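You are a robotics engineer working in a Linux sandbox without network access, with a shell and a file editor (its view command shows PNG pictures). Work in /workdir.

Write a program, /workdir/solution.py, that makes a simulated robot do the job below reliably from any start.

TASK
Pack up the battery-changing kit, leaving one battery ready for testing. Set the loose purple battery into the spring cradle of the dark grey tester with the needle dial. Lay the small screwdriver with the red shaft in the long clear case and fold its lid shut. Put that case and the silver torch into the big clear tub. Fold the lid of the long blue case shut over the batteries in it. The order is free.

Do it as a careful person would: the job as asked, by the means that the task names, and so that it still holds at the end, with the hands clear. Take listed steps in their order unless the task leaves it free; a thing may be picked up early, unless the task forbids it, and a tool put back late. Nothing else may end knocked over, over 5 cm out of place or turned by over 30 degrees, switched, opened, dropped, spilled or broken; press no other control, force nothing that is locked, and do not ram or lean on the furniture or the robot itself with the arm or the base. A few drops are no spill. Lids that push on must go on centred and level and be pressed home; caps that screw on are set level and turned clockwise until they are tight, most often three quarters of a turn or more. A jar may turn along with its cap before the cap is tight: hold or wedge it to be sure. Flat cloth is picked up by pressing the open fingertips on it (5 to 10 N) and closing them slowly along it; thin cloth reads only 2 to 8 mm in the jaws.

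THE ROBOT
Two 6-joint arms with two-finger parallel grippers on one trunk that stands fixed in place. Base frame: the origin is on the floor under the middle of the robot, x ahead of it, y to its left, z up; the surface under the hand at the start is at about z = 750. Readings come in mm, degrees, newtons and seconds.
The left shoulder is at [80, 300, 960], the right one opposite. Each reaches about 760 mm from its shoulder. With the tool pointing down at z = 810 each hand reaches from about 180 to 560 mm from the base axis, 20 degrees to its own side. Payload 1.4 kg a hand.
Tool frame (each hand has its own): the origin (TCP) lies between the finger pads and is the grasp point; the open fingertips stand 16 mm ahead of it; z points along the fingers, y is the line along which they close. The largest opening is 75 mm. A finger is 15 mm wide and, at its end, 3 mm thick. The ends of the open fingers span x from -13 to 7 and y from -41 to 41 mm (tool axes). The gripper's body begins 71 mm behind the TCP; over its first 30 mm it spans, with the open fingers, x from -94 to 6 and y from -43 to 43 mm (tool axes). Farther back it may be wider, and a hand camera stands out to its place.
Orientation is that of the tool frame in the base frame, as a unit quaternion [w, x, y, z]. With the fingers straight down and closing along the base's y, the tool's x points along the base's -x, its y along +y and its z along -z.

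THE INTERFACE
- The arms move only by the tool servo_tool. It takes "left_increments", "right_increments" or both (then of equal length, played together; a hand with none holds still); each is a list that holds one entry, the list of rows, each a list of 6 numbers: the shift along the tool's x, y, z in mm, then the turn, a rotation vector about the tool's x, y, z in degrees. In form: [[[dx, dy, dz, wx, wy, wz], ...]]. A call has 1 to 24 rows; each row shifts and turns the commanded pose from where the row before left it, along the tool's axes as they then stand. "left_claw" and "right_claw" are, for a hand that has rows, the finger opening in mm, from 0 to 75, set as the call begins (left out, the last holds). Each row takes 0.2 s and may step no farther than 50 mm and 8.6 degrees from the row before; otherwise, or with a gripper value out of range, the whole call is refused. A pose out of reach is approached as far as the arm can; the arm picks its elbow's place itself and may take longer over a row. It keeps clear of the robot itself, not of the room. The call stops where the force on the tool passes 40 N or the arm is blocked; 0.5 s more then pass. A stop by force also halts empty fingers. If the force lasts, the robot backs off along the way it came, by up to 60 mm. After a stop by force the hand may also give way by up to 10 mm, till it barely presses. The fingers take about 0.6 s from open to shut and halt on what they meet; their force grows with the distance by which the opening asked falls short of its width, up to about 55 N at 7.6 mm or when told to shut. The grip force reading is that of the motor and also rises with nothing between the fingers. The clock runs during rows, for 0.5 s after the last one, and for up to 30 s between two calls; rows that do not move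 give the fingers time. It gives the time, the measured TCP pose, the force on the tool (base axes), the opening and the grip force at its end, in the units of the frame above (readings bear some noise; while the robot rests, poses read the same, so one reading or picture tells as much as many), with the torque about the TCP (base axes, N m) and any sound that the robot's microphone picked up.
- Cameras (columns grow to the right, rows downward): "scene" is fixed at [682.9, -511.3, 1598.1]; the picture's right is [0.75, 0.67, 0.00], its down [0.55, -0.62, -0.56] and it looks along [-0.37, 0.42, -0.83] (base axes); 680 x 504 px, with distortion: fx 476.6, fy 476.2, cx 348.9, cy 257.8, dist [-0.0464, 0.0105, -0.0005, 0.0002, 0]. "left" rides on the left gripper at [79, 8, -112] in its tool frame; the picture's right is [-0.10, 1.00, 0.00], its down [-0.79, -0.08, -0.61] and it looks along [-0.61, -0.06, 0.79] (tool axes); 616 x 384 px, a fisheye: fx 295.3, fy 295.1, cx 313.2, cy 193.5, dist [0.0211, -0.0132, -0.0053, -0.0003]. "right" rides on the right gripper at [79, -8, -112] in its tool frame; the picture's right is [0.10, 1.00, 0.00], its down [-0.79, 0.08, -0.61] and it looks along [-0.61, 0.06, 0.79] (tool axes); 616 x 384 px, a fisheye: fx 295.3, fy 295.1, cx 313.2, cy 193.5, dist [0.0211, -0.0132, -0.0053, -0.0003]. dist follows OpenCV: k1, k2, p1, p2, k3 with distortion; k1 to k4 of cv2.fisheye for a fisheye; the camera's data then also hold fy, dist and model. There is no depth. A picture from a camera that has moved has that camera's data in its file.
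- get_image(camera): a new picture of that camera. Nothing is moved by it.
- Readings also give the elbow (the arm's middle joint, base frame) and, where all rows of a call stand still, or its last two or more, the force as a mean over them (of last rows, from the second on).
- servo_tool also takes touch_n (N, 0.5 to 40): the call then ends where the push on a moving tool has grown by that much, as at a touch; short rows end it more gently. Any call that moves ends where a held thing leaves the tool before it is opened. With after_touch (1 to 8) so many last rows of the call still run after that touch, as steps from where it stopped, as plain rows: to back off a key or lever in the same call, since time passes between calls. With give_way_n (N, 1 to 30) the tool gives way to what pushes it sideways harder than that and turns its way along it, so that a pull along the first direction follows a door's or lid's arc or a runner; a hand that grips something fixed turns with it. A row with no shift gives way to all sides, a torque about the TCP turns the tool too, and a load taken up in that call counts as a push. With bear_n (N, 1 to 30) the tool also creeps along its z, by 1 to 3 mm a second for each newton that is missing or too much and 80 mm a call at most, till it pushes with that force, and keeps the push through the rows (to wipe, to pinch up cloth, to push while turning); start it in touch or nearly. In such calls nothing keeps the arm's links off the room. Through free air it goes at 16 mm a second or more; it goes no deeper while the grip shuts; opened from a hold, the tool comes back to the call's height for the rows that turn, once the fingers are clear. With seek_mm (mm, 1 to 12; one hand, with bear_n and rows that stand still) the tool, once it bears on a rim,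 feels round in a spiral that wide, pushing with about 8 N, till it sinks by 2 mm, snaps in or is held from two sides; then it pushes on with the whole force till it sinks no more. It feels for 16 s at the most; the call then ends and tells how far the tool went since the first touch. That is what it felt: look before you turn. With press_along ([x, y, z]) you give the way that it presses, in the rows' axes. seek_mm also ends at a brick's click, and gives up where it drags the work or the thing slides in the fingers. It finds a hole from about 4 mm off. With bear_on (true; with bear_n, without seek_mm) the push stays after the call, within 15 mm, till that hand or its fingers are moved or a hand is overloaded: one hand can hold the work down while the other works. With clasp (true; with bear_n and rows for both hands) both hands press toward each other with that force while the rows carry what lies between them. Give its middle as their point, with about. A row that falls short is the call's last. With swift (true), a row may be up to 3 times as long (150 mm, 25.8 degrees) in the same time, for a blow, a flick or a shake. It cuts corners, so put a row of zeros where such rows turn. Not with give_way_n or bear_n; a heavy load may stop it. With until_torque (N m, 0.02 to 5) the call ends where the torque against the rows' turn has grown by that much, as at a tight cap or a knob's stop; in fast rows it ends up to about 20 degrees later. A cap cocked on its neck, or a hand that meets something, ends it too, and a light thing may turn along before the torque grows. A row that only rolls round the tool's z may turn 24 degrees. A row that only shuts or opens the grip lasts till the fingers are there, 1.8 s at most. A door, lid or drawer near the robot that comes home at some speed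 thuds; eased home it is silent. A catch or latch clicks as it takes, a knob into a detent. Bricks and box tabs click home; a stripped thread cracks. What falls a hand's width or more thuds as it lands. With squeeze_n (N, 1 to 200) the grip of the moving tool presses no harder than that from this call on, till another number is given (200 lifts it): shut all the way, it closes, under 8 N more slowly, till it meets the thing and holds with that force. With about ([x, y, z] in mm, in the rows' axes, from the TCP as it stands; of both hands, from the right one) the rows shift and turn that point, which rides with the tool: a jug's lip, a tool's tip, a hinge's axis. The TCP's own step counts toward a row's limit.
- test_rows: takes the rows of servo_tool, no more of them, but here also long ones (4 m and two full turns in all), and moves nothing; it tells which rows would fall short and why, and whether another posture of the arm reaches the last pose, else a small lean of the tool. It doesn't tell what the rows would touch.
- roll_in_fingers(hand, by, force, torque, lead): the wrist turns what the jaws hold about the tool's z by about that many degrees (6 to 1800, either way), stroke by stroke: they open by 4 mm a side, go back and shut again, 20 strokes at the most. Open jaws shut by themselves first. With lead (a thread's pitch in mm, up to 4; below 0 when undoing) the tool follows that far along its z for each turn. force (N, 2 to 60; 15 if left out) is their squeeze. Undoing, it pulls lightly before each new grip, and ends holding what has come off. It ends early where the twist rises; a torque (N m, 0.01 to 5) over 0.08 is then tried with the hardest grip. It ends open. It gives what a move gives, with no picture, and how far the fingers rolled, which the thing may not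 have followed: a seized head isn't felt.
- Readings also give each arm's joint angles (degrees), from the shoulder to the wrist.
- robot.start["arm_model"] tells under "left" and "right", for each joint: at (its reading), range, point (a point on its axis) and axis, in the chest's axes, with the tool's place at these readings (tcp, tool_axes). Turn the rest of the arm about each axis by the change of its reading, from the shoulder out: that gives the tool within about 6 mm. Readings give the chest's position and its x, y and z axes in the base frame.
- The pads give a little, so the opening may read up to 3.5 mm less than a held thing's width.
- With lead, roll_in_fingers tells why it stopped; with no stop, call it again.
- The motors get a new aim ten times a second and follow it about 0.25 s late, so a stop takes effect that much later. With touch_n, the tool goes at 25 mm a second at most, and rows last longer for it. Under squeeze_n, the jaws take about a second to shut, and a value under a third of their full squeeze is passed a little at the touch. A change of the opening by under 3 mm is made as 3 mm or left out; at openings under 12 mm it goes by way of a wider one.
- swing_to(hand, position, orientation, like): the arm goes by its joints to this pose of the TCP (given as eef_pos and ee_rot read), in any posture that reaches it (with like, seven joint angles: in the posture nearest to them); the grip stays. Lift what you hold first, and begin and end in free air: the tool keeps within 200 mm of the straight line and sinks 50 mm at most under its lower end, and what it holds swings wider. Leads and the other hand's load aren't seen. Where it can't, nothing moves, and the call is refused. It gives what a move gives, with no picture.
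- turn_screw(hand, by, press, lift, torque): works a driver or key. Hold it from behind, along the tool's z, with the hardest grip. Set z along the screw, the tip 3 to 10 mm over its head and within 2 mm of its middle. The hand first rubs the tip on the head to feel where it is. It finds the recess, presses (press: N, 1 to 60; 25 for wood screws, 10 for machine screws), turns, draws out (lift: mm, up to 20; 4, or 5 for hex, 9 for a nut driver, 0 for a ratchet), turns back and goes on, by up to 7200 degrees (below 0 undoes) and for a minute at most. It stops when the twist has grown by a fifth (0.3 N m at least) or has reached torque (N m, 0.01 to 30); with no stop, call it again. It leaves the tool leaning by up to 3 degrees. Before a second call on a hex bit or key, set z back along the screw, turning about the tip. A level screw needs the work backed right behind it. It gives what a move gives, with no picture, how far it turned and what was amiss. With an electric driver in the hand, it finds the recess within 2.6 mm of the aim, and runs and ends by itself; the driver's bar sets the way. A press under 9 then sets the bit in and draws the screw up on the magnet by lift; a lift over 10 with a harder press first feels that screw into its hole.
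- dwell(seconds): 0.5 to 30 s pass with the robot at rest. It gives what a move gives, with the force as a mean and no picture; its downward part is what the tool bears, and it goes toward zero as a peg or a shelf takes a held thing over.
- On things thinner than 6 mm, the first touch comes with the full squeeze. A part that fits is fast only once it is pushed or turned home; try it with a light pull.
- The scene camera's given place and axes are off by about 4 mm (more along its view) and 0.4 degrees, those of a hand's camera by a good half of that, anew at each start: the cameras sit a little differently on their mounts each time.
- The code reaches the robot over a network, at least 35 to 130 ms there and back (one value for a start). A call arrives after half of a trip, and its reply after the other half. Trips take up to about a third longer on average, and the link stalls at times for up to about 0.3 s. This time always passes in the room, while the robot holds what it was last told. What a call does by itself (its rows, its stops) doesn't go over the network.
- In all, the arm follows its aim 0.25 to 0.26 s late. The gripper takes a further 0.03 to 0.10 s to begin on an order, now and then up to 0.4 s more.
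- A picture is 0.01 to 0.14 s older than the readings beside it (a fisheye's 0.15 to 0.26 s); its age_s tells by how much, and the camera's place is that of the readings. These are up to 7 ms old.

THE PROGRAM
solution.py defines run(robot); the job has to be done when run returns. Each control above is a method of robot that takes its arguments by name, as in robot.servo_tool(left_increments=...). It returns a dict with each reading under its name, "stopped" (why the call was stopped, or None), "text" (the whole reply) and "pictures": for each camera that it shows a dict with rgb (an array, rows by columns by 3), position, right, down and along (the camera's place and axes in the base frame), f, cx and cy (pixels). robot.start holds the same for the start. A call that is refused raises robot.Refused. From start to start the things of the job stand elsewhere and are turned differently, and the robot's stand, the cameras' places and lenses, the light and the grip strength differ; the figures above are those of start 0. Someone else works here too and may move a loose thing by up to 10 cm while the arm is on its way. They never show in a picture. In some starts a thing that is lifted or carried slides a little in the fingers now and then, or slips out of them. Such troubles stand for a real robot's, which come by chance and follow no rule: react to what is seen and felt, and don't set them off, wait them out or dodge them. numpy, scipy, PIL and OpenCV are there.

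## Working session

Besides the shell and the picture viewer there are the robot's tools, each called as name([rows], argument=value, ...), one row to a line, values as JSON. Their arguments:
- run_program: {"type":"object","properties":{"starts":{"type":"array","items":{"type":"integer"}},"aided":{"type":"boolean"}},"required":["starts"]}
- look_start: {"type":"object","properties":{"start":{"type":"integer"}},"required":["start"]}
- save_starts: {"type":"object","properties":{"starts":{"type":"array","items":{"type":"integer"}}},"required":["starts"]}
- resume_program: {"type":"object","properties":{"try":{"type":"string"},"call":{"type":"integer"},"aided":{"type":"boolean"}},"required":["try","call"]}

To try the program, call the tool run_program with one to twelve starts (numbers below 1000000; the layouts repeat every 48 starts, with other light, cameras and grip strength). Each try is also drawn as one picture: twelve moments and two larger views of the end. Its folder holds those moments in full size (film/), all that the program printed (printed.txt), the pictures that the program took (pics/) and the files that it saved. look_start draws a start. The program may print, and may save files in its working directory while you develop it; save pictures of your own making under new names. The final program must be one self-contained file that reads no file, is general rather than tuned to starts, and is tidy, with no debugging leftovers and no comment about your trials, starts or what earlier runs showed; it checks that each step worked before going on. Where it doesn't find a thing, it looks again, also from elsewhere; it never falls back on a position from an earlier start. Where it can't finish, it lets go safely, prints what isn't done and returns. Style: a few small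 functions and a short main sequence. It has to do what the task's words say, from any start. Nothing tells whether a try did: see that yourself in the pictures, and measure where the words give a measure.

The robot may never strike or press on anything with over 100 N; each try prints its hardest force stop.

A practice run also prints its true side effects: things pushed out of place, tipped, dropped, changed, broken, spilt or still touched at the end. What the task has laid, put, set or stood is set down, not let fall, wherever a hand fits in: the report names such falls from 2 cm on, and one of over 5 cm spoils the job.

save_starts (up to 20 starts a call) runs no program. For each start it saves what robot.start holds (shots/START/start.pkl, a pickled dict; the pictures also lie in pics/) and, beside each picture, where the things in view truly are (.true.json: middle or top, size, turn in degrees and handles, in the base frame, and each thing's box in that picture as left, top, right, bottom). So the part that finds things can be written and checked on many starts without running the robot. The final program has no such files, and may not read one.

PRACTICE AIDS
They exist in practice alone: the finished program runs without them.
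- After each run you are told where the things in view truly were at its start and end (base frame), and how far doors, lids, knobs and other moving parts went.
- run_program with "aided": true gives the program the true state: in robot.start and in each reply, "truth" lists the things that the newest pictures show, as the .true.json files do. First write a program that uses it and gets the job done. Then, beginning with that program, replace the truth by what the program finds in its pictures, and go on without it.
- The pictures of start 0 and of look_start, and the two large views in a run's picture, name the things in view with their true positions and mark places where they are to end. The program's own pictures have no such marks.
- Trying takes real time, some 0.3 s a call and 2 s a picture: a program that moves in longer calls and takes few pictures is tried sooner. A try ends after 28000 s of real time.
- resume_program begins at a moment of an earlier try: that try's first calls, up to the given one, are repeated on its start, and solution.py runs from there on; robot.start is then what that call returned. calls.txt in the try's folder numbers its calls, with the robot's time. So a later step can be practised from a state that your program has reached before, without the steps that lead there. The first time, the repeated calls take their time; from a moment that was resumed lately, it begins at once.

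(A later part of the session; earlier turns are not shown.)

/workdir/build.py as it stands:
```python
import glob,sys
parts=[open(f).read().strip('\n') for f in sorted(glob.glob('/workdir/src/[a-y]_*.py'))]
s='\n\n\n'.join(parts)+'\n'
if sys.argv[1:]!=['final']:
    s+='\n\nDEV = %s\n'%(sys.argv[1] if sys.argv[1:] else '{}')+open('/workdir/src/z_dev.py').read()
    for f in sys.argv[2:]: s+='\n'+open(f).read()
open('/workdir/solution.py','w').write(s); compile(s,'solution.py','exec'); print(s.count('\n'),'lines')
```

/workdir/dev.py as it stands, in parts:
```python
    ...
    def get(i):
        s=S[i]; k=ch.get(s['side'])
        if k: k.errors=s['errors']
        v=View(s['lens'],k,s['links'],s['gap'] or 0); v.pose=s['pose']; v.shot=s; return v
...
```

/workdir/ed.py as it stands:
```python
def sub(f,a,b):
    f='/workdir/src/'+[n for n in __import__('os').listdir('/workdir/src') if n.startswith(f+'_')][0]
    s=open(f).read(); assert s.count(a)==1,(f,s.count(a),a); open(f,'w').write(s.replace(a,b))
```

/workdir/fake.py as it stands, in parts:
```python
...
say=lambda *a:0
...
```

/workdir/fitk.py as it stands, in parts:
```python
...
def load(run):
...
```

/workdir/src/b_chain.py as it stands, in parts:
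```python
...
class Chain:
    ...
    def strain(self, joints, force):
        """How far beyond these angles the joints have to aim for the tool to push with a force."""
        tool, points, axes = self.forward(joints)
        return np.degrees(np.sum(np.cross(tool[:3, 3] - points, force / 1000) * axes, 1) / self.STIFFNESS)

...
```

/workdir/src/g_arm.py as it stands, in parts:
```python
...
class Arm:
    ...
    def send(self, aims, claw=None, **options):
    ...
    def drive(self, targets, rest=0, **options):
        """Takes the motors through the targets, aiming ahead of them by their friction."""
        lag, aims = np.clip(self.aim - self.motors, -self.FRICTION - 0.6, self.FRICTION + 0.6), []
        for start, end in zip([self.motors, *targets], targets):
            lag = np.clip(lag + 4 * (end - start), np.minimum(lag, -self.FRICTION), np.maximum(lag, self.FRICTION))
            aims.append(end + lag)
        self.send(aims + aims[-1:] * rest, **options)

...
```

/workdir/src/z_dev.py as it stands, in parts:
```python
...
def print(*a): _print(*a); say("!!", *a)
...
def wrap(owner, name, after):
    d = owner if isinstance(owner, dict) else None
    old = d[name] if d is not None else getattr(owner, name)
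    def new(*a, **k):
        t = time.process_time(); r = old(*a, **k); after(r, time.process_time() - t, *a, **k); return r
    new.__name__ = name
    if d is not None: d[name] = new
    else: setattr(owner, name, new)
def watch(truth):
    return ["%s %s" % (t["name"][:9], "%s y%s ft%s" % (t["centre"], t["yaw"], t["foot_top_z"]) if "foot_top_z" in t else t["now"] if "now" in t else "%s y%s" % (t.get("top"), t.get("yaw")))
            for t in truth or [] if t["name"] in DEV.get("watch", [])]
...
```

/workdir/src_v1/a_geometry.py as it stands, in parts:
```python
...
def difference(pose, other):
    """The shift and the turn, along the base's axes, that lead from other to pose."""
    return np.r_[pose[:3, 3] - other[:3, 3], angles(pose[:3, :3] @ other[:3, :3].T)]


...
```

```bash
cd /workdir && cat > p1.py <<'EOF'
from ed import sub
sub('g','''        self.drive(np.linspace(self.aim, motors + self.chain.strain(motors, -force * Z), 4)[1:], rest=2)
''','''        strain = self.chain.strain(motors, -force * Z)
        end = motors + strain + np.clip(strain, -self.FRICTION, self.FRICTION)
        self.send([self.aim + share * (end - self.aim) for share in (0.35, 0.7, 1, 1, 1)])
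''')
sub('z','''wrap(Arm, "settle"''','''wrap(Arm, "press", lambda r, t, s, goal, force: say("   pressed", force, difference(s.pose, goal)))
wrap(Arm, "settle"''')
sub('z','''        extra += watch(reply.get("truth")) + in_hand''','''        extra += changes(reply.get("truth")) + in_hand''')
sub('z','''TRUE = {''','''LAST = {}
def changes(truth):
    out = []
    for i, t in enumerate(truth or []):
        if t["name"] == "new battery" or "duster" in t["name"]: continue
        now = (t["now"],) if "now" in t else (*t.get("centre", t.get("top")), t.get("yaw", 0))
        key = t["name"], "now" in t, "centre" in t
        if key == ("clear case", False, False): continue
        if key in LAST and np.abs(np.subtract(now, LAST[key])).max() > (0.25 if "now" in t else 1.1):
            out.append("%s>%s%s" % (t["name"].replace("doubtful ", "").replace("small ", "").replace("clear plastic ", "").replace("clear case", "case").replace(" cradle", "")[:12], ",".join("%g" % a for a in now), "/%g" % np.ptp(t["foot_top_z"]) if "foot_top_z" in t else ""))
        elif key in LAST: continue
        LAST[key] = now
    return out
TRUE = {''')
sub('z',''', "%.1fs" % t, *watch(b.robot.truth)))''',''', "%.1fs" % t, *changes(b.robot.truth)))''')
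EOF
python3 p1.py && python3 fake.py - 0 && python3 build.py "dict(states=1)" && python3 -c "
import json;print([ {k:v for k,v in t.items() if k!='box'} for t in json.load(open('shots/1/pics/000_scene.true.json'))][:8])" | cut -c1-1800
```

```text
0 ok ['screw:l', 'batte:l', 'batte:l', 'clear:l', 'clear:r', 'torch:r'] sim 36+199 calls 118 cpu 4.1
1558 lines
Traceback (most recent call last):
  File "<string>", line 2, in <module>
    import json;print([ {k:v for k,v in t.items() if k!='box'} for t in json.load(open('shots/1/pics/000_scene.true.json'))][:8])
                                        ^^^^^^^
AttributeError: 'str' object has no attribute 'items'
```

run_program(starts=[2,3,5,6,7,8,9,10,11,12,13,14], aided=true)

```text
start 2: the program did not end by itself; ended at 251 s after 112 calls; force stops 0; side effects: none; picture: runs/015_start2/film.png
truly, at the start (base frame, mm): doubtful battery middle [597.0, 215.0, 757.0], turned -172.0 degrees; tester cradle top [654.0, 106.0, 760.0], turned -90.0 degrees; small screwdriver middle [372.0, 181.0, 757.0], turned 69.0 degrees; clear case top [487.0, 257.0, 754.0], turned -80.0 degrees; clear case lid middle [529.0, 265.0, 804.0], turned to 95.0 degrees (shut 0.0, open 95.0); clear case middle [487.0, 257.0, 759.0], turned -80.0 degrees; clear plastic tub middle [587.0, -113.0, 808.0], turned 88.0 degrees; torch middle [314.0, -159.0, 772.0], turned 84.0 degrees; blue case lid middle [533.0, -381.0, 808.0], turned to 90.0 degrees (shut 0.0, open 95.0); new battery middle [470.0, -315.0, 761.0], turned -88.0 degrees; new battery middle [486.0, -317.0, 761.0], turned -91.0 degrees; new battery middle [503.0, -323.0, 761.0], turned 94.0 degrees; blue case middle [490.0, -381.0, 760.0], turned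 -90.0 degrees; notebook middle [680.0, -480.0, 756.0], turned -6.0 degrees; test button middle [678.0, 109.0, 773.0], slid to -0.0 (shut 0.0, open 3.0); battery tester middle [690.0, 109.0, 764.0], turned -90.0 degrees
truly, at the end (base frame, mm): doubtful battery middle [667.0, 97.0, 774.0], turned -78.0 degrees; tester cradle top [661.0, 105.0, 760.0], turned -89.0 degrees; small screwdriver middle [477.0, 258.0, 761.0], turned 101.0 degrees; clear case top [486.0, 258.0, 754.0], turned -80.0 degrees; clear case lid middle [485.0, 257.0, 774.0], turned to -0.0 degrees (shut 0.0, open 95.0); clear case middle [486.0, 258.0, 759.0], turned -80.0 degrees; clear plastic tub middle [586.0, -106.0, 808.0], turned 87.0 degrees; torch middle [314.0, -159.0, 772.0], turned 84.0 degrees; blue case lid middle [489.0, -381.0, 775.0], turned to -0.0 degrees (shut 0.0, open 95.0); test button middle [685.0, 108.0, 773.0], slid to -0.0 (shut 0.0, open 3.0); battery tester middle [697.0, 108.0, 764.0], turned -89.0 degrees; blue case middle [490.0, -381.0, 760.0], turned -90.0 degrees; new battery middle [470.0, -315.0, 761.0], turned -88.0 degrees; new battery middle [486.0, -317.0, 761.0], turned -91.0 degrees; yellow duster middle [573.0, -742.0, 751.0], its own corners [[463.0, -649.0, 751.0], [478.0, -846.0, 752.0], [676.0, -831.0, 752.0], [661.0, -635.0, 752.0]], 100% lying open; new battery middle [503.0, -323.0, 761.0], turned 94.0 degrees
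truly, parts that move: clear case lid turns from 0 (shut) to 95 (open) degrees: 95 at the start, -0 to 95 on the way, -0 at the end; blue case lid turns from 0 (shut) to 95 (open) degrees: 90 at the start, -0 to 90 on the way, -0 at the end; test button slides from 0 (shut) to 3 (open) mm: -0 at the start, -0 to -0 on the way, -0 at the end; reverse button slides from 0 (shut) to 2 (open) mm: -0 at the start, -0 to -0 on the way, -0 at the end; forward button slides from 0 (shut) to 2 (open) mm: -0 at the start, -0 to -0 on the way, -0 at the end; tester cradle spring slides from 0 (shut) to 6 (open) mm: -0 at the start, -0 to -0 on the way, -0 at the end; tester needle turns from -50 (shut) to 50 (open) degrees: -50 at the start, -50 to -50 on the way, -50 at the end; pink case lid turns from 0 (shut) to 95 (open) degrees: -0 at the start, -0 to -0 on the way, -0 at the end
load_battery: the battery slipped out of the fingers

start 3: the program did not end by itself; ended at 158 s after 76 calls; force stops 0; side effects: none; picture: runs/015_start3/film.png
truly, at the start (base frame, mm): doubtful battery middle [478.0, 113.0, 757.0], turned 160.0 degrees; tester cradle top [604.0, 80.0, 760.0], turned -90.0 degrees; small screwdriver middle [264.0, 170.0, 757.0], turned 74.0 degrees; clear case top [389.0, 206.0, 754.0], turned -84.0 degrees; clear case lid middle [432.0, 211.0, 804.0], turned to 95.0 degrees (shut 0.0, open 95.0); clear case middle [389.0, 206.0, 759.0], turned -84.0 degrees; clear plastic tub middle [507.0, -127.0, 808.0], turned 88.0 degrees; torch middle [292.0, -289.0, 772.0], turned -96.0 degrees; blue case lid middle [483.0, -407.0, 808.0], turned to 90.0 degrees (shut 0.0, open 95.0); new battery middle [420.0, -341.0, 761.0],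 turned -88.0 degrees; new battery middle [436.0, -343.0, 761.0], turned -91.0 degrees; new battery middle [453.0, -349.0, 761.0], turned 94.0 degrees; blue case middle [440.0, -407.0, 760.0], turned -90.0 degrees; test button middle [628.0, 83.0, 773.0], slid to -0.0 (shut 0.0, open 3.0); remote control middle [612.0, 540.0, 763.0], turned -86.0 degrees; battery tester middle [640.0, 83.0, 764.0], turned -90.0 degrees
truly, at the end (base frame, mm): doubtful battery middle [478.0, 113.0, 757.0], turned 160.0 degrees; tester cradle top [604.0, 80.0, 760.0], turned -90.0 degrees; small screwdriver middle [379.0, 209.0, 761.0], turned -85.0 degrees; clear case top [388.0, 206.0, 754.0], turned -84.0 degrees; clear case lid middle [387.0, 206.0, 774.0], turned to -0.0 degrees (shut 0.0, open 95.0); clear case middle [388.0, 206.0, 759.0], turned -84.0 degrees; clear plastic tub middle [507.0, -127.0, 808.0], turned 88.0 degrees; torch middle [292.0, -289.0, 772.0], turned -96.0 degrees; blue case lid middle [439.0, -407.0, 775.0], turned to -0.0 degrees (shut 0.0, open 95.0); test button middle [628.0, 83.0, 773.0], slid to -0.0 (shut 0.0, open 3.0); battery tester middle [640.0, 83.0, 764.0], turned -90.0 degrees; blue case middle [440.0, -407.0, 760.0], turned -90.0 degrees; plush bee middle [717.0, 417.0, 778.0]; new battery middle [420.0, -341.0, 761.0], turned -88.0 degrees; new battery middle [436.0, -343.0, 761.0], turned -91.0 degrees; new battery middle [453.0, -349.0, 761.0], turned 94.0 degrees
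truly, parts that move: clear case lid turns from 0 (shut) to 95 (open) degrees: 95 at the start, -0 to 95.1 on the way, -0 at the end; blue case lid turns from 0 (shut) to 95 (open) degrees: 90 at the start, -0 to 90 on the way, -0 at the end; test button slides from 0 (shut) to 3 (open) mm: -0 at the start, -0 to -0 on the way, -0 at the end; reverse button slides from 0 (shut) to 2 (open) mm: -0 at the start, -0 to -0 on the way, -0 at the end; forward button slides from 0 (shut) to 2 (open) mm: -0 at the start, -0 to -0 on the way, -0 at the end; tester cradle spring slides from 0 (shut) to 6 (open) mm: -0 at the start, -0 to -0 on the way, -0 at the end

start 5: the program ran to its end; ended at 708 s after 310 calls; force stops 0; side effects: none; picture: runs/015_start5/film.png
truly, at the start (base frame, mm): doubtful battery middle [556.0, 414.0, 757.0], turned 77.0 degrees; tester cradle top [654.0, 301.0, 760.0], turned -90.0 degrees; small screwdriver middle [340.0, 357.0, 757.0], turned 75.0 degrees; clear case top [492.0, 329.0, 754.0], turned -175.0 degrees; clear case lid middle [496.0, 286.0, 804.0], turned to 95.0 degrees (shut 0.0, open 95.0); clear case middle [492.0, 329.0, 759.0], turned -175.0 degrees; clear plastic tub middle [612.0, 75.0, 808.0], turned 86.0 degrees; torch middle [329.0, 44.0, 772.0], turned 72.0 degrees; blue case lid middle [533.0, -186.0, 808.0], turned to 90.0 degrees (shut 0.0, open 95.0); blue case middle [490.0, -186.0, 760.0], turned -90.0 degrees; new battery middle [470.0, -120.0, 761.0], turned -88.0 degrees; new battery middle [486.0, -122.0, 761.0], turned -91.0 degrees; new battery middle [503.0, -128.0, 761.0], turned 94.0 degrees; notebook middle [680.0, -430.0, 756.0], turned -6.0 degrees
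truly, at the end (base frame, mm): doubtful battery middle [660.0, 296.0, 771.0], turned -90.0 degrees; tester cradle top [658.0, 297.0, 760.0], turned -90.0 degrees; small screwdriver middle [494.0, 337.0, 761.0], turned 5.0 degrees; clear case top [492.0, 330.0, 754.0], turned -175.0 degrees; clear case lid middle [492.0, 331.0, 774.0], turned to -0.0 degrees (shut 0.0, open 95.0); clear case middle [492.0, 330.0, 759.0], turned -175.0 degrees; clear plastic tub middle [612.0, 75.0, 808.0], turned 86.0 degrees; torch middle [329.0, 44.0, 772.0], turned 72.0 degrees; blue case lid middle [489.0, -186.0, 775.0], turned to -0.0 degrees (shut 0.0, open 95.0); yellow duster middle [573.0, -692.0, 751.0], its own corners [[463.0, -599.0, 751.0], [478.0, -796.0, 752.0], [676.0, -781.0, 752.0], [661.0, -585.0, 752.0]], 100% lying open
truly, parts that move: clear case lid turns from 0 (shut) to 95 (open) degrees: 95 at the start, -0 to 95 on the way, -0 at the end; blue case lid turns from 0 (shut) to 95 (open) degrees: 90 at the start, -0 to 90 on the way, -0 at the end; tester cradle spring slides from 0 (shut) to 6 (open) mm: -0 at the start, -0 to 2.1 on the way, 2.1 at the end; test button slides from 0 (shut) to 3 (open) mm: -0 at the start, -0 to -0 on the way, -0 at the end; reverse button slides from 0 (shut) to 2 (open) mm: -0 at the start, -0 to -0 on the way, -0 at the end; forward button slides from 0 (shut) to 2 (open) mm: -0 at the start, -0 to -0 on the way, -0 at the end; tester needle turns from -50 (shut) to 50 (open) degrees: -50 at the start, -50 to -50 on the way, -50 at the end; pink case lid turns from 0 (shut) to 95 (open) degrees: -0 at the start, -0 to -0 on the way, -0 at the end
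load_battery: the battery does not sit in the cradle
load_battery: neither hand can take the battery to its place
load_battery: neither hand can take the battery to its place
stow_case: the tub is nowhere to be seen
stow_case: the tub is nowhere to be seen
stow_case: the tub is nowhere to be seen
stow_torch: the tub is nowhere to be seen
stow_torch: the tub is nowhere to be seen
stow_torch: the tub is nowhere to be seen

start 6: the program ran to its end; ended at 536 s after 229 calls; force stops 0; side effects: none; picture: runs/015_start6/film.png
truly, at the start (base frame, mm): doubtful battery middle [592.0, 212.0, 757.0], turned 136.0 degrees; tester cradle top [604.0, 50.0, 760.0], turned -90.0 degrees; small screwdriver middle [266.0, 118.0, 757.0], turned -106.0 degrees; clear case top [380.0, 154.0, 754.0], turned -90.0 degrees; clear case lid middle [423.0, 154.0, 804.0], turned to 95.0 degrees (shut 0.0, open 95.0); clear case middle [380.0, 154.0, 759.0], turned -90.0 degrees; clear plastic tub middle [535.0, -150.0, 808.0], turned -1.0 degrees; torch middle [290.0, -203.0, 772.0], turned -83.0 degrees; blue case lid middle [483.0, -437.0, 808.0], turned to 90.0 degrees (shut 0.0, open 95.0); new battery middle [420.0, -371.0, 761.0], turned -88.0 degrees; new battery middle [436.0, -373.0, 761.0], turned -91.0 degrees; new battery middle [453.0, -379.0, 761.0], turned 94.0 degrees; blue case middle [440.0, -437.0, 760.0], turned -90.0 degrees; notebook middle [630.0, -480.0, 756.0], turned -6.0 degrees; tester cradle spring middle [604.0, 75.0, 767.0], slid to -0.0 (shut 0.0, open 6.0); test button middle [628.0, 53.0, 773.0], slid to -0.0 (shut 0.0, open 3.0)
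truly, at the end (base frame, mm): doubtful battery middle [606.0, 44.0, 771.0], turned -87.0 degrees; tester cradle top [604.0, 44.0, 760.0], turned -88.0 degrees; small screwdriver middle [554.0, -148.0, 770.0], turned -92.0 degrees; clear case top [561.0, -151.0, 764.0], turned -92.0 degrees; clear case lid middle [557.0, -151.0, 784.0], turned to -0.0 degrees (shut 0.0, open 95.0); clear case middle [560.0, -151.0, 769.0], turned -92.0 degrees; clear plastic tub middle [535.0, -150.0, 808.0], turned -1.0 degrees; torch middle [476.0, -150.0, 776.0], turned -91.0 degrees; blue case lid middle [439.0, -437.0, 775.0], turned to -0.0 degrees (shut 0.0, open 95.0); blue case middle [440.0, -437.0, 760.0], turned -90.0 degrees; new battery middle [420.0, -371.0, 761.0], turned -88.0 degrees; new battery middle [436.0, -373.0, 761.0], turned -91.0 degrees; new battery middle [453.0, -379.0, 761.0], turned 94.0 degrees; yellow duster middle [523.0, -742.0, 751.0], its own corners [[413.0, -649.0, 751.0], [428.0, -846.0, 752.0], [626.0, -831.0, 752.0], [611.0, -635.0, 752.0]], 100% lying open
truly, parts that move: clear case lid turns from 0 (shut) to 95 (open) degrees: 95 at the start, -0 to 95.1 on the way, -0 at the end; blue case lid turns from 0 (shut) to 95 (open) degrees: 90 at the start, -0 to 90 on the way, -0 at the end; tester cradle spring slides from 0 (shut) to 6 (open) mm: -0 at the start, -0 to 2.2 on the way, 2.2 at the end; test button slides from 0 (shut) to 3 (open) mm: -0 at the start, -0 to -0 on the way, -0 at the end; reverse button slides from 0 (shut) to 2 (open) mm: -0 at the start, -0 to -0 on the way, -0 at the end; forward button slides from 0 (shut) to 2 (open) mm: -0 at the start, -0 to -0 on the way, -0 at the end; tester needle turns from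 -50 (shut) to 50 (open) degrees: -50 at the start, -50 to -50 on the way, -50 at the end; pink case lid turns from 0 (shut) to 95 (open) degrees: -0 at the start, -0 to -0 on the way, -0 at the end
load_battery: the battery does not sit in the cradle
load_battery: neither hand can take the battery to its place
load_battery: neither hand can take the battery to its place

start 7: the program did not end by itself; ended at 440 s after 184 calls; force stops 0; side effects: none; picture: runs/015_start7/film.png
truly, at the start (base frame, mm): doubtful battery middle [629.0, 302.0, 757.0], turned 158.0 degrees; tester cradle top [604.0, 184.0, 760.0], turned -90.0 degrees; small screwdriver middle [294.0, 148.0, 757.0], turned 82.0 degrees; clear case top [456.0, 273.0, 754.0], turned 178.0 degrees; clear case lid middle [455.0, 230.0, 804.0], turned to 95.0 degrees (shut 0.0, open 95.0); clear case middle [456.0, 273.0, 759.0], turned 178.0 degrees; clear plastic tub middle [514.0, -20.0, 808.0], turned -177.0 degrees; torch middle [280.0, -140.0, 772.0], turned 113.0 degrees; blue case lid middle [483.0, -303.0, 808.0], turned to 90.0 degrees (shut 0.0, open 95.0); blue case middle [440.0, -303.0, 760.0], turned -90.0 degrees; new battery middle [420.0, -237.0, 761.0], turned -88.0 degrees; new battery middle [436.0, -239.0, 761.0], turned -91.0 degrees; new battery middle [453.0, -245.0, 761.0], turned 94.0 degrees; tester cradle spring middle [604.0, 209.0, 767.0], slid to -0.0 (shut 0.0, open 6.0); test button middle [628.0, 187.0, 773.0], slid to -0.0 (shut 0.0, open 3.0); battery tester middle [640.0, 187.0, 764.0], turned -90.0 degrees
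truly, at the end (base frame, mm): doubtful battery middle [607.0, 179.0, 767.0], turned -89.0 degrees; tester cradle top [605.0, 179.0, 760.0], turned -90.0 degrees; small screwdriver middle [455.0, 281.0, 761.0], turned 179.0 degrees; clear case top [457.0, 275.0, 754.0], turned 178.0 degrees; clear case lid middle [457.0, 275.0, 774.0], turned to -0.0 degrees (shut 0.0, open 95.0); clear case middle [457.0, 275.0, 759.0], turned 178.0 degrees; clear plastic tub middle [511.0, -18.0, 808.0], turned 180.0 degrees; torch middle [280.0, -140.0, 772.0], turned 113.0 degrees; blue case lid middle [439.0, -303.0, 775.0], turned to -0.0 degrees (shut 0.0, open 95.0); new battery middle [436.0, -239.0, 761.0], turned -91.0 degrees; new battery middle [420.0, -237.0, 761.0], turned -88.0 degrees; new battery middle [453.0, -245.0, 761.0], turned 94.0 degrees; blue case middle [440.0, -303.0, 760.0], turned -90.0 degrees; test button middle [629.0, 182.0, 773.0], slid to -0.0 (shut 0.0, open 3.0); battery tester middle [641.0, 182.0, 764.0], turned -90.0 degrees; notebook middle [630.0, -530.0, 756.0], turned -6.0 degrees
truly, parts that move: clear case lid turns from 0 (shut) to 95 (open) degrees: 95 at the start, -0 to 95 on the way, -0 at the end; blue case lid turns from 0 (shut) to 95 (open) degrees: 90 at the start, -0 to 90 on the way, -0 at the end; tester cradle spring slides from 0 (shut) to 6 (open) mm: -0 at the start, -0 to 3 on the way, 2.8 at the end; test button slides from 0 (shut) to 3 (open) mm: -0 at the start, -0 to -0 on the way, -0 at the end; reverse button slides from 0 (shut) to 2 (open) mm: -0 at the start, -0 to -0 on the way, -0 at the end; forward button slides from 0 (shut) to 2 (open) mm: -0 at the start, -0 to -0 on the way, -0 at the end; pink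 case lid turns from 0 (shut) to 95 (open) degrees: -0 at the start, -0 to -0 on the way, -0 at the end
load_battery: the battery does not sit in the cradle
load_battery: neither hand can take the battery to its place
load_battery: neither hand can take the battery to its place
stow_case: the tub is nowhere to be seen

start 8: the simulator could not run this start; take another

start 9: the program ran to its end; ended at 477 s after 177 calls; force stops 0; side effects: none; picture: runs/015_start9/film.png
truly, at the start (base frame, mm): doubtful battery middle [515.0, 384.0, 757.0], turned 61.0 degrees; tester cradle top [554.0, 292.0, 760.0], turned -90.0 degrees; small screwdriver middle [240.0, 350.0, 757.0], turned 68.0 degrees; clear case top [368.0, 351.0, 754.0], turned 79.0 degrees; clear case lid middle [326.0, 360.0, 804.0], turned to 95.0 degrees (shut 0.0, open 95.0); clear case middle [368.0, 351.0, 759.0], turned 79.0 degrees; clear plastic tub middle [516.0, 71.0, 808.0], turned 176.0 degrees; torch middle [212.0, 110.0, 772.0], turned -89.0 degrees; blue case lid middle [433.0, -195.0, 808.0], turned to 90.0 degrees (shut 0.0, open 95.0); blue case middle [390.0, -195.0, 760.0], turned -90.0 degrees; new battery middle [403.0, -137.0, 761.0], turned 94.0 degrees; new battery middle [386.0, -131.0, 761.0], turned -91.0 degrees; new battery middle [370.0, -129.0, 761.0], turned -88.0 degrees; notebook middle [580.0, -430.0, 756.0], turned -6.0 degrees; remote control middle [562.0, 640.0, 763.0], turned -86.0 degrees; yellow duster middle [473.0, -692.0, 751.0], its own corners [[363.0, -599.0, 751.0], [378.0, -796.0, 752.0], [576.0, -781.0, 752.0], [561.0, -585.0, 752.0]], 100% lying open
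truly, at the end (base frame, mm): doubtful battery middle [565.0, 285.0, 774.0], turned -81.0 degrees; tester cradle top [560.0, 291.0, 760.0], turned -90.0 degrees; small screwdriver middle [524.0, 45.0, 767.0], turned -105.0 degrees; clear case top [533.0, 40.0, 761.0], turned -104.0 degrees; clear case lid middle [531.0, 40.0, 781.0], turned to -0.0 degrees (shut 0.0, open 95.0); clear case middle [533.0, 40.0, 766.0], turned -104.0 degrees; clear plastic tub middle [516.0, 44.0, 808.0], turned 166.0 degrees; torch middle [222.0, 22.0, 772.0], turned -87.0 degrees; blue case lid middle [389.0, -195.0, 775.0], turned to -0.0 degrees (shut 0.0, open 95.0); yellow duster middle [473.0, -692.0, 751.0], its own corners [[363.0, -599.0, 751.0], [378.0, -796.0, 752.0], [576.0, -781.0, 752.0], [561.0, -585.0, 752.0]], 100% lying open
truly, parts that move: clear case lid turns from 0 (shut) to 95 (open) degrees: 95 at the start, -0 to 95 on the way, -0 at the end; blue case lid turns from 0 (shut) to 95 (open) degrees: 90 at the start, -0 to 90 on the way, -0 at the end; tester cradle spring slides from 0 (shut) to 6 (open) mm: -0 at the start, -0 to -0 on the way, -0 at the end; test button slides from 0 (shut) to 3 (open) mm: -0 at the start, -0 to -0 on the way, -0 at the end; tester needle turns from -50 (shut) to 50 (open) degrees: -50 at the start, -50 to -50 on the way, -50 at the end; pink case lid turns from 0 (shut) to 95 (open) degrees: -0 at the start, -0 to -0 on the way, -0 at the end
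load_battery: the battery does not sit in the cradle
load_battery: neither hand can take the battery to its place
load_battery: neither hand can take the battery to its place
stow_torch: the torch is not to be seen where it was
stow_torch: the left arm stopped: a pose is out of reach
stow_torch: the left arm stopped: a pose is out of reach

start 10: the simulator could not run this start; take another

start 11: the simulator could not run this start; take another

start 12: the program did not end by itself; ended at 350 s after 151 calls; force stops 0; side effects: none; picture: runs/015_start12/film.png
truly, at the start (base frame, mm): doubtful battery middle [454.0, 373.0, 757.0], turned -30.0 degrees; tester cradle top [604.0, 191.0, 760.0], turned -90.0 degrees; small screwdriver middle [284.0, 277.0, 757.0], turned -66.0 degrees; clear case top [466.0, 207.0, 754.0], turned 30.0 degrees; clear case lid middle [445.0, 244.0, 804.0], turned to 95.0 degrees (shut 0.0, open 95.0); clear case middle [466.0, 207.0, 759.0], turned 30.0 degrees; clear plastic tub middle [480.0, -26.0, 808.0], turned -90.0 degrees; torch middle [290.0, -100.0, 772.0], turned 92.0 degrees; blue case lid middle [483.0, -296.0, 808.0], turned to 90.0 degrees (shut 0.0, open 95.0); blue case middle [440.0, -296.0, 760.0], turned -90.0 degrees; new battery middle [420.0, -230.0, 761.0], turned -88.0 degrees; new battery middle [436.0, -232.0, 761.0], turned -91.0 degrees; new battery middle [453.0, -238.0, 761.0], turned 94.0 degrees; tester cradle spring middle [604.0, 216.0, 767.0], slid to -0.0 (shut 0.0, open 6.0); test button middle [628.0, 194.0, 773.0], slid to -0.0 (shut 0.0, open 3.0); notebook middle [630.0, -430.0, 756.0], turned -6.0 degrees
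truly, at the end (base frame, mm): doubtful battery middle [605.0, 190.0, 767.0], turned -91.0 degrees; tester cradle top [603.0, 190.0, 760.0], turned -91.0 degrees; small screwdriver middle [470.0, 196.0, 761.0], turned 30.0 degrees; clear case top [468.0, 203.0, 754.0], turned 30.0 degrees; clear case lid middle [468.0, 203.0, 774.0], turned to -0.0 degrees (shut 0.0, open 95.0); clear case middle [468.0, 203.0, 759.0], turned 30.0 degrees; clear plastic tub middle [474.0, -33.0, 808.0], turned -101.0 degrees; torch middle [290.0, -100.0, 772.0], turned 92.0 degrees; blue case lid middle [439.0, -296.0, 775.0], turned to -0.0 degrees (shut 0.0, open 95.0); blue case middle [440.0, -296.0, 760.0], turned -90.0 degrees; new battery middle [420.0, -230.0, 761.0], turned -88.0 degrees; new battery middle [436.0, -232.0, 761.0], turned -91.0 degrees; new battery middle [453.0, -238.0, 761.0], turned 94.0 degrees; notebook middle [630.0, -430.0, 756.0], turned -6.0 degrees; yellow duster middle [523.0, -692.0, 751.0], its own corners [[413.0, -599.0, 751.0], [428.0, -796.0, 752.0], [626.0, -781.0, 752.0], [611.0, -585.0, 752.0]], 100% lying open
truly, parts that move: clear case lid turns from 0 (shut) to 95 (open) degrees: 95 at the start, -0 to 95.4 on the way, -0 at the end; blue case lid turns from 0 (shut) to 95 (open) degrees: 90 at the start, -0 to 90 on the way, -0 at the end; tester cradle spring slides from 0 (shut) to 6 (open) mm: -0 at the start, -0 to 3 on the way, 2.8 at the end; test button slides from 0 (shut) to 3 (open) mm: -0 at the start, -0 to -0 on the way, -0 at the end; reverse button slides from 0 (shut) to 2 (open) mm: -0 at the start, -0 to -0 on the way, -0 at the end; forward button slides from 0 (shut) to 2 (open) mm: -0 at the start, -0 to -0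 on the way, -0 at the end; pink case lid turns from 0 (shut) to 95 (open) degrees: -0 at the start, -0 to -0 on the way, -0 at the end; tester needle turns from -50 (shut) to 50 (open) degrees: -50 at the start, -50 to -50 on the way, -50 at the end

start 13: the program did not end by itself; ended at 97 s after 58 calls; force stops 0; side effects: screwdriver is still touched; picture: runs/015_start13/film.png
truly, at the start (base frame, mm): doubtful battery middle [600.0, 284.0, 757.0], turned 47.0 degrees; tester cradle top [604.0, 44.0, 760.0], turned -90.0 degrees; small screwdriver middle [365.0, -58.0, 757.0], turned -112.0 degrees; clear case top [425.0, 129.0, 754.0], turned -47.0 degrees; clear case lid middle [457.0, 158.0, 804.0], turned to 95.0 degrees (shut 0.0, open 95.0); clear case middle [425.0, 129.0, 759.0], turned -47.0 degrees; clear plastic tub middle [558.0, -163.0, 808.0], turned 180.0 degrees; torch middle [354.0, -232.0, 772.0], turned -73.0 degrees; blue case lid middle [483.0, -443.0, 808.0], turned to 90.0 degrees (shut 0.0, open 95.0); new battery middle [420.0, -377.0, 761.0], turned -88.0 degrees; new battery middle [436.0, -379.0, 761.0], turned -91.0 degrees; new battery middle [453.0, -385.0, 761.0], turned 94.0 degrees; blue case middle [440.0, -443.0, 760.0], turned -90.0 degrees; notebook middle [630.0, -480.0, 756.0], turned -6.0 degrees; test button middle [628.0, 47.0, 773.0], slid to -0.0 (shut 0.0, open 3.0); battery tester middle [640.0, 47.0, 764.0], turned -90.0 degrees
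truly, at the end (base frame, mm): doubtful battery middle [600.0, 284.0, 757.0], turned 47.0 degrees; tester cradle top [604.0, 44.0, 760.0], turned -90.0 degrees; small screwdriver middle [410.0, 122.0, 794.0], turned -47.0 degrees; clear case top [425.0, 129.0, 754.0], turned -47.0 degrees; clear case lid middle [457.0, 158.0, 804.0], turned to 95.0 degrees (shut 0.0, open 95.0); clear case middle [425.0, 129.0, 759.0], turned -47.0 degrees; clear plastic tub middle [558.0, -163.0, 808.0], turned 180.0 degrees; torch middle [354.0, -232.0, 772.0], turned -73.0 degrees; blue case lid middle [439.0, -443.0, 775.0], turned to -0.0 degrees (shut 0.0, open 95.0); test button middle [628.0, 47.0, 773.0], slid to -0.0 (shut 0.0, open 3.0); battery tester middle [640.0, 47.0, 764.0], turned -90.0 degrees; blue case middle [440.0, -443.0, 760.0], turned -90.0 degrees; new battery middle [420.0, -377.0, 761.0], turned -88.0 degrees; new battery middle [436.0, -379.0, 761.0], turned -91.0 degrees; new battery middle [453.0, -385.0, 761.0], turned 94.0 degrees; yellow duster middle [523.0, -742.0, 751.0], its own corners [[413.0, -649.0, 751.0], [428.0, -846.0, 752.0], [626.0, -831.0, 752.0], [611.0, -635.0, 752.0]], 100% lying open
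truly, parts that move: clear case lid turns from 0 (shut) to 95 (open) degrees: 95 at the start, 95 to 95 on the way, 95 at the end; blue case lid turns from 0 (shut) to 95 (open) degrees: 90 at the start, -0 to 90 on the way, -0 at the end; test button slides from 0 (shut) to 3 (open) mm: -0 at the start, -0 to -0 on the way, -0 at the end; reverse button slides from 0 (shut) to 2 (open) mm: -0 at the start, -0 to -0 on the way, -0 at the end; forward button slides from 0 (shut) to 2 (open) mm: -0 at the start, -0 to -0 on the way, -0 at the end; tester cradle spring slides from 0 (shut) to 6 (open) mm: -0 at the start, -0 to -0 on the way, -0 at the end; tester needle turns from -50 (shut) to 50 (open) degrees: -50 at the start, -50 to -50 on the way, -50 at the end

start 14: the program ran to its end; ended at 518 s after 217 calls; force stops 0; side effects: none; picture: runs/015_start14/film.png
truly, at the start (base frame, mm): doubtful battery middle [577.0, 233.0, 757.0], turned -52.0 degrees; tester cradle top [604.0, 62.0, 760.0], turned -90.0 degrees; small screwdriver middle [302.0, 11.0, 757.0], turned -124.0 degrees; clear case top [446.0, 125.0, 754.0], turned -116.0 degrees; clear case lid middle [485.0, 106.0, 804.0], turned to 95.0 degrees (shut 0.0, open 95.0); clear case middle [446.0, 125.0, 759.0], turned -116.0 degrees; clear plastic tub middle [549.0, -145.0, 808.0], turned -179.0 degrees; torch middle [304.0, -280.0, 772.0], turned 73.0 degrees; blue case lid middle [483.0, -425.0, 808.0], turned to 90.0 degrees (shut 0.0, open 95.0); new battery middle [420.0, -359.0, 761.0], turned -88.0 degrees; new battery middle [436.0, -361.0, 761.0], turned -91.0 degrees; new battery middle [453.0, -367.0, 761.0], turned 94.0 degrees; blue case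 middle [440.0, -425.0, 760.0], turned -90.0 degrees; notebook middle [630.0, -480.0, 756.0], turned -6.0 degrees; test button middle [628.0, 65.0, 773.0], slid to -0.0 (shut 0.0, open 3.0); battery tester middle [640.0, 65.0, 764.0], turned -90.0 degrees
truly, at the end (base frame, mm): doubtful battery middle [604.0, 62.0, 767.0], turned -91.0 degrees; tester cradle top [604.0, 62.0, 760.0], turned -91.0 degrees; small screwdriver middle [575.0, -143.0, 769.0], turned -89.0 degrees; clear case top [569.0, -144.0, 762.0], turned 90.0 degrees; clear case lid middle [568.0, -145.0, 782.0], turned to -0.0 degrees (shut 0.0, open 95.0); clear case middle [569.0, -145.0, 767.0], turned 90.0 degrees; clear plastic tub middle [549.0, -145.0, 808.0], turned -179.0 degrees; torch middle [496.0, -150.0, 776.0], turned 90.0 degrees; blue case lid middle [439.0, -425.0, 775.0], turned to -0.0 degrees (shut 0.0, open 95.0); blue case middle [440.0, -425.0, 760.0], turned -90.0 degrees; new battery middle [420.0, -359.0, 761.0], turned -88.0 degrees; new battery middle [436.0, -361.0, 761.0], turned -91.0 degrees; new battery middle [453.0, -367.0, 761.0], turned 94.0 degrees; yellow duster middle [523.0, -742.0, 751.0], its own corners [[413.0, -649.0, 751.0], [428.0, -846.0, 752.0], [626.0, -831.0, 752.0], [611.0, -635.0, 752.0]], 100% lying open
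truly, parts that move: clear case lid turns from 0 (shut) to 95 (open) degrees: 95 at the start, -0 to 95 on the way, -0 at the end; blue case lid turns from 0 (shut) to 95 (open) degrees: 90 at the start, -0 to 90 on the way, -0 at the end; test button slides from 0 (shut) to 3 (open) mm: -0 at the start, -0 to -0 on the way, -0 at the end; reverse button slides from 0 (shut) to 2 (open) mm: -0 at the start, -0 to -0 on the way, -0 at the end; forward button slides from 0 (shut) to 2 (open) mm: -0 at the start, -0 to -0 on the way, -0 at the end; tester cradle spring slides from 0 (shut) to 6 (open) mm: -0 at the start, -0 to 2.9 on the way, 2.8 at the end; tester needle turns from -50 (shut) to 50 (open) degrees: -50 at the start, -50 to -50 on the way, -50 at the end; pink case lid turns from 0 (shut) to 95 (open) degrees: -0 at the start, -0 to -0 on the way, -0 at the end
load_battery: the battery does not sit in the cradle
load_battery: neither hand can take the battery to its place
load_battery: neither hand can take the battery to its place
stow_case: the clear case has been moved
stow_torch: the jaws missed the torch
```

```bash
cd /workdir; free -m; cat /sys/fs/cgroup/memory.max /sys/fs/cgroup/memory.peak /sys/fs/cgroup/memory.events 2>/dev/null; for n in 2 3 7 13 12 8; do echo "-- $n"; ls runs/015_start$n 2>/dev/null | tr '\n' ' '; tail -n 3 runs/015_start$n/printed.txt; tail -n 2 runs/015_start$n/calls.txt | cut -c1-200; tail -n 1 runs/015_start$n/log.txt | cut -c1-200; done; df -h /workdir | tail -1; du -sh runs
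```

```text
               total        used        free      shared  buff/cache   available
Mem:            3984         331        3037          13         836        3652
Swap:              0           0           0
-- 2
calls.txt film film.png log.txt pics printed.txt solution.py state_load_battery.pkl state_shut_blue_case.pkl state_shut_clear_case.pkl state_stow_screwdriver.pkl load_battery: the battery slipped out of the fingers
111 250.6 s servo_tool
112 251.0 s get_image
  #111 t250.6 l (450.7 167.3 948.7) z [ 20.2  12.6 -97.1] F [ 5.2 -2.8  1.2] gap 75.0 0.0 
-- 3
calls.txt film film.png log.txt pics printed.txt solution.py state_load_battery.pkl state_shut_blue_case.pkl state_shut_clear_case.pkl state_stow_screwdriver.pkl 75 157.5 s servo_tool
76 157.8 s get_image
  #75 t157.5 l (480.3 117.2 799.4) z [  -0.4    0.3 -100. ] F [-3.4  1.9 -0.1] gap 27.0 0.2 
-- 7
calls.txt film film.png log.txt pics printed.txt solution.py state_load_battery.pkl state_shut_blue_case.pkl state_shut_clear_case.pkl state_stow_case.pkl state_stow_screwdriver.pkl load_battery: neither hand can take the battery to its place
load_battery: neither hand can take the battery to its place
stow_case: the tub is nowhere to be seen
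183 439.8 s get_image
184 440.4 s get_image
   scene 67
-- 13
calls.txt film film.png log.txt pics printed.txt solution.py state_shut_blue_case.pkl state_stow_screwdriver.pkl 57 96.5 s servo_tool
58 96.6 s get_image
  #57 t96.5 l (410.1 131.8 803.9) z [ 12.2  12.1 -98.5] F [0.  0.  1.3] gap 13.1 28.8 screwdriver>410,122,794,-47/16 | inhand [-8.1 -8.3  2.4] yaw 0 span 16/13
-- 12
calls.txt film film.png log.txt pics printed.txt solution.py state_load_battery.pkl state_shut_blue_case.pkl state_shut_clear_case.pkl state_stow_case.pkl state_stow_screwdriver.pkl 150 349.3 s servo_tool
151 349.6 s get_image
  #150 t349.3 r (322.0 -370.1 952.1) z [ -6.8  14.6 -98.7] F [-4.4  2.  -1. ] gap 74.9 0.0 
-- 8
log.txt pics printed.txt solution.py   #24 t42.7 l (175.8 601.4 929.8) z [  -0.2   -0.3 -100. ] F [-1.5 -3.2 -1.3] gap 75.0 0.1 
/dev/vda        252G  3.7G   78G   5% /
1.9G	runstail: cannot open 'runs/015_start8/calls.txt' for reading: No such file or directory
```

```bash
cd /workdir && dmesg 2>/dev/null | grep -i -E "killed process|oom" | tail -8 | cut -c1-220; tail -qn1 runs/015_start{5,6,9,14}/log.txt; for n in 2 3 5 6 7 9 12 13 14; do echo "-- $n"; grep -E "^== [a-z_]+ t|!!|seat" runs/015_start$n/log.txt | cut -c1-110 | uniq | head -14; done
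```

```text
end t 707.5 cpu 219.48145952
end t 536.1 cpu 168.065387051
end t 477.3 cpu 168.729352048
end t 517.5 cpu 182.169319643
-- 2
== shut_blue_case t 39.4 call 25
== stow_screwdriver t 67.0 call 37
== shut_clear_case t 105.0 call 65
== load_battery t 155.5 call 77
!! load_battery: the battery slipped out of the fingers
-- 3
== shut_blue_case t 37.6 call 25
== stow_screwdriver t 62.8 call 36
== shut_clear_case t 99.7 call 59
== load_battery t 151.0 call 71
-- 5
== shut_blue_case t 39.5 call 25
== stow_screwdriver t 65.9 call 36
== shut_clear_case t 173.8 call 56
== load_battery t 193.4 call 69
   seat [np.float64(-11.093638393783749), np.float64(-11.680521975110082)] [ 3.2 -4.9  0.   0.   0.   1.6]
!! load_battery: the battery does not sit in the cradle
!! load_battery: neither hand can take the battery to its place
== stow_case t 300.1 call 118
!! stow_case: the tub is nowhere to be seen
== stow_torch t 532.7 call 213
!! stow_torch: the tub is nowhere to be seen
-- 6
== shut_blue_case t 38.5 call 25
== stow_screwdriver t 65.6 call 38
== shut_clear_case t 176.5 call 64
== load_battery t 201.3 call 78
   seat [np.float64(-3.0775840839162356), np.float64(-1.391610867283589)] [ 3.3 -6.7  0.   0.   0.   2.5]
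!! load_battery: the battery does not sit in the cradle
!! load_battery: neither hand can take the battery to its place
== stow_case t 370.0 call 148
== stow_torch t 489.8 call 201
-- 7
== shut_blue_case t 39.4 call 25
== stow_screwdriver t 69.1 call 39
== shut_clear_case t 172.4 call 62
== load_battery t 190.9 call 73
   seat [np.float64(-0.432097171207829), np.float64(-3.33541918089054)] [0. 0. 0. 0. 0. 0.]
!! load_battery: the battery does not sit in the cradle
!! load_battery: neither hand can take the battery to its place
== stow_case t 312.5 call 134
!! stow_case: the tub is nowhere to be seen
-- 9
== shut_blue_case t 73.8 call 25
== stow_screwdriver t 144.5 call 36
== shut_clear_case t 182.9 call 58
== load_battery t 233.9 call 72
   seat [np.float64(-3.1557739297335274), np.float64(-0.0002640693091962021)] [  8.4 -11.1   0.    0.    0.   
!! load_battery: the battery does not sit in the cradle
!! load_battery: neither hand can take the battery to its place
== stow_case t 312.6 call 120
== stow_torch t 398.2 call 154
!! stow_torch: the torch is not to be seen where it was
!! stow_torch: the left arm stopped: a pose is out of reach
-- 12
== shut_blue_case t 39.5 call 25
== stow_screwdriver t 67.8 call 38
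== shut_clear_case t 103.3 call 59
== load_battery t 155.1 call 72
   seat [np.float64(-9.878627384396964), np.float64(-10.353826611585646)] [ 1.9 -0.6  0.   0.   0.   0.4]
== stow_case t 292.1 call 122
-- 13
== shut_blue_case t 39.4 call 25
== stow_screwdriver t 65.3 call 36
-- 14
== shut_blue_case t 37.6 call 25
== stow_screwdriver t 64.2 call 37
== shut_clear_case t 171.3 call 60
== load_battery t 193.1 call 74
   seat [np.float64(-2.187180534082472), np.float64(-4.678255248642472)] [ 0.1 -6.6  0.   0.   0.   1.2]
!! load_battery: the battery does not sit in the cradle
!! load_battery: neither hand can take the battery to its place
== stow_case t 291.6 call 119
!! stow_case: the clear case has been moved
== stow_torch t 413.8 call 169
!! stow_torch: the jaws missed the torch
```

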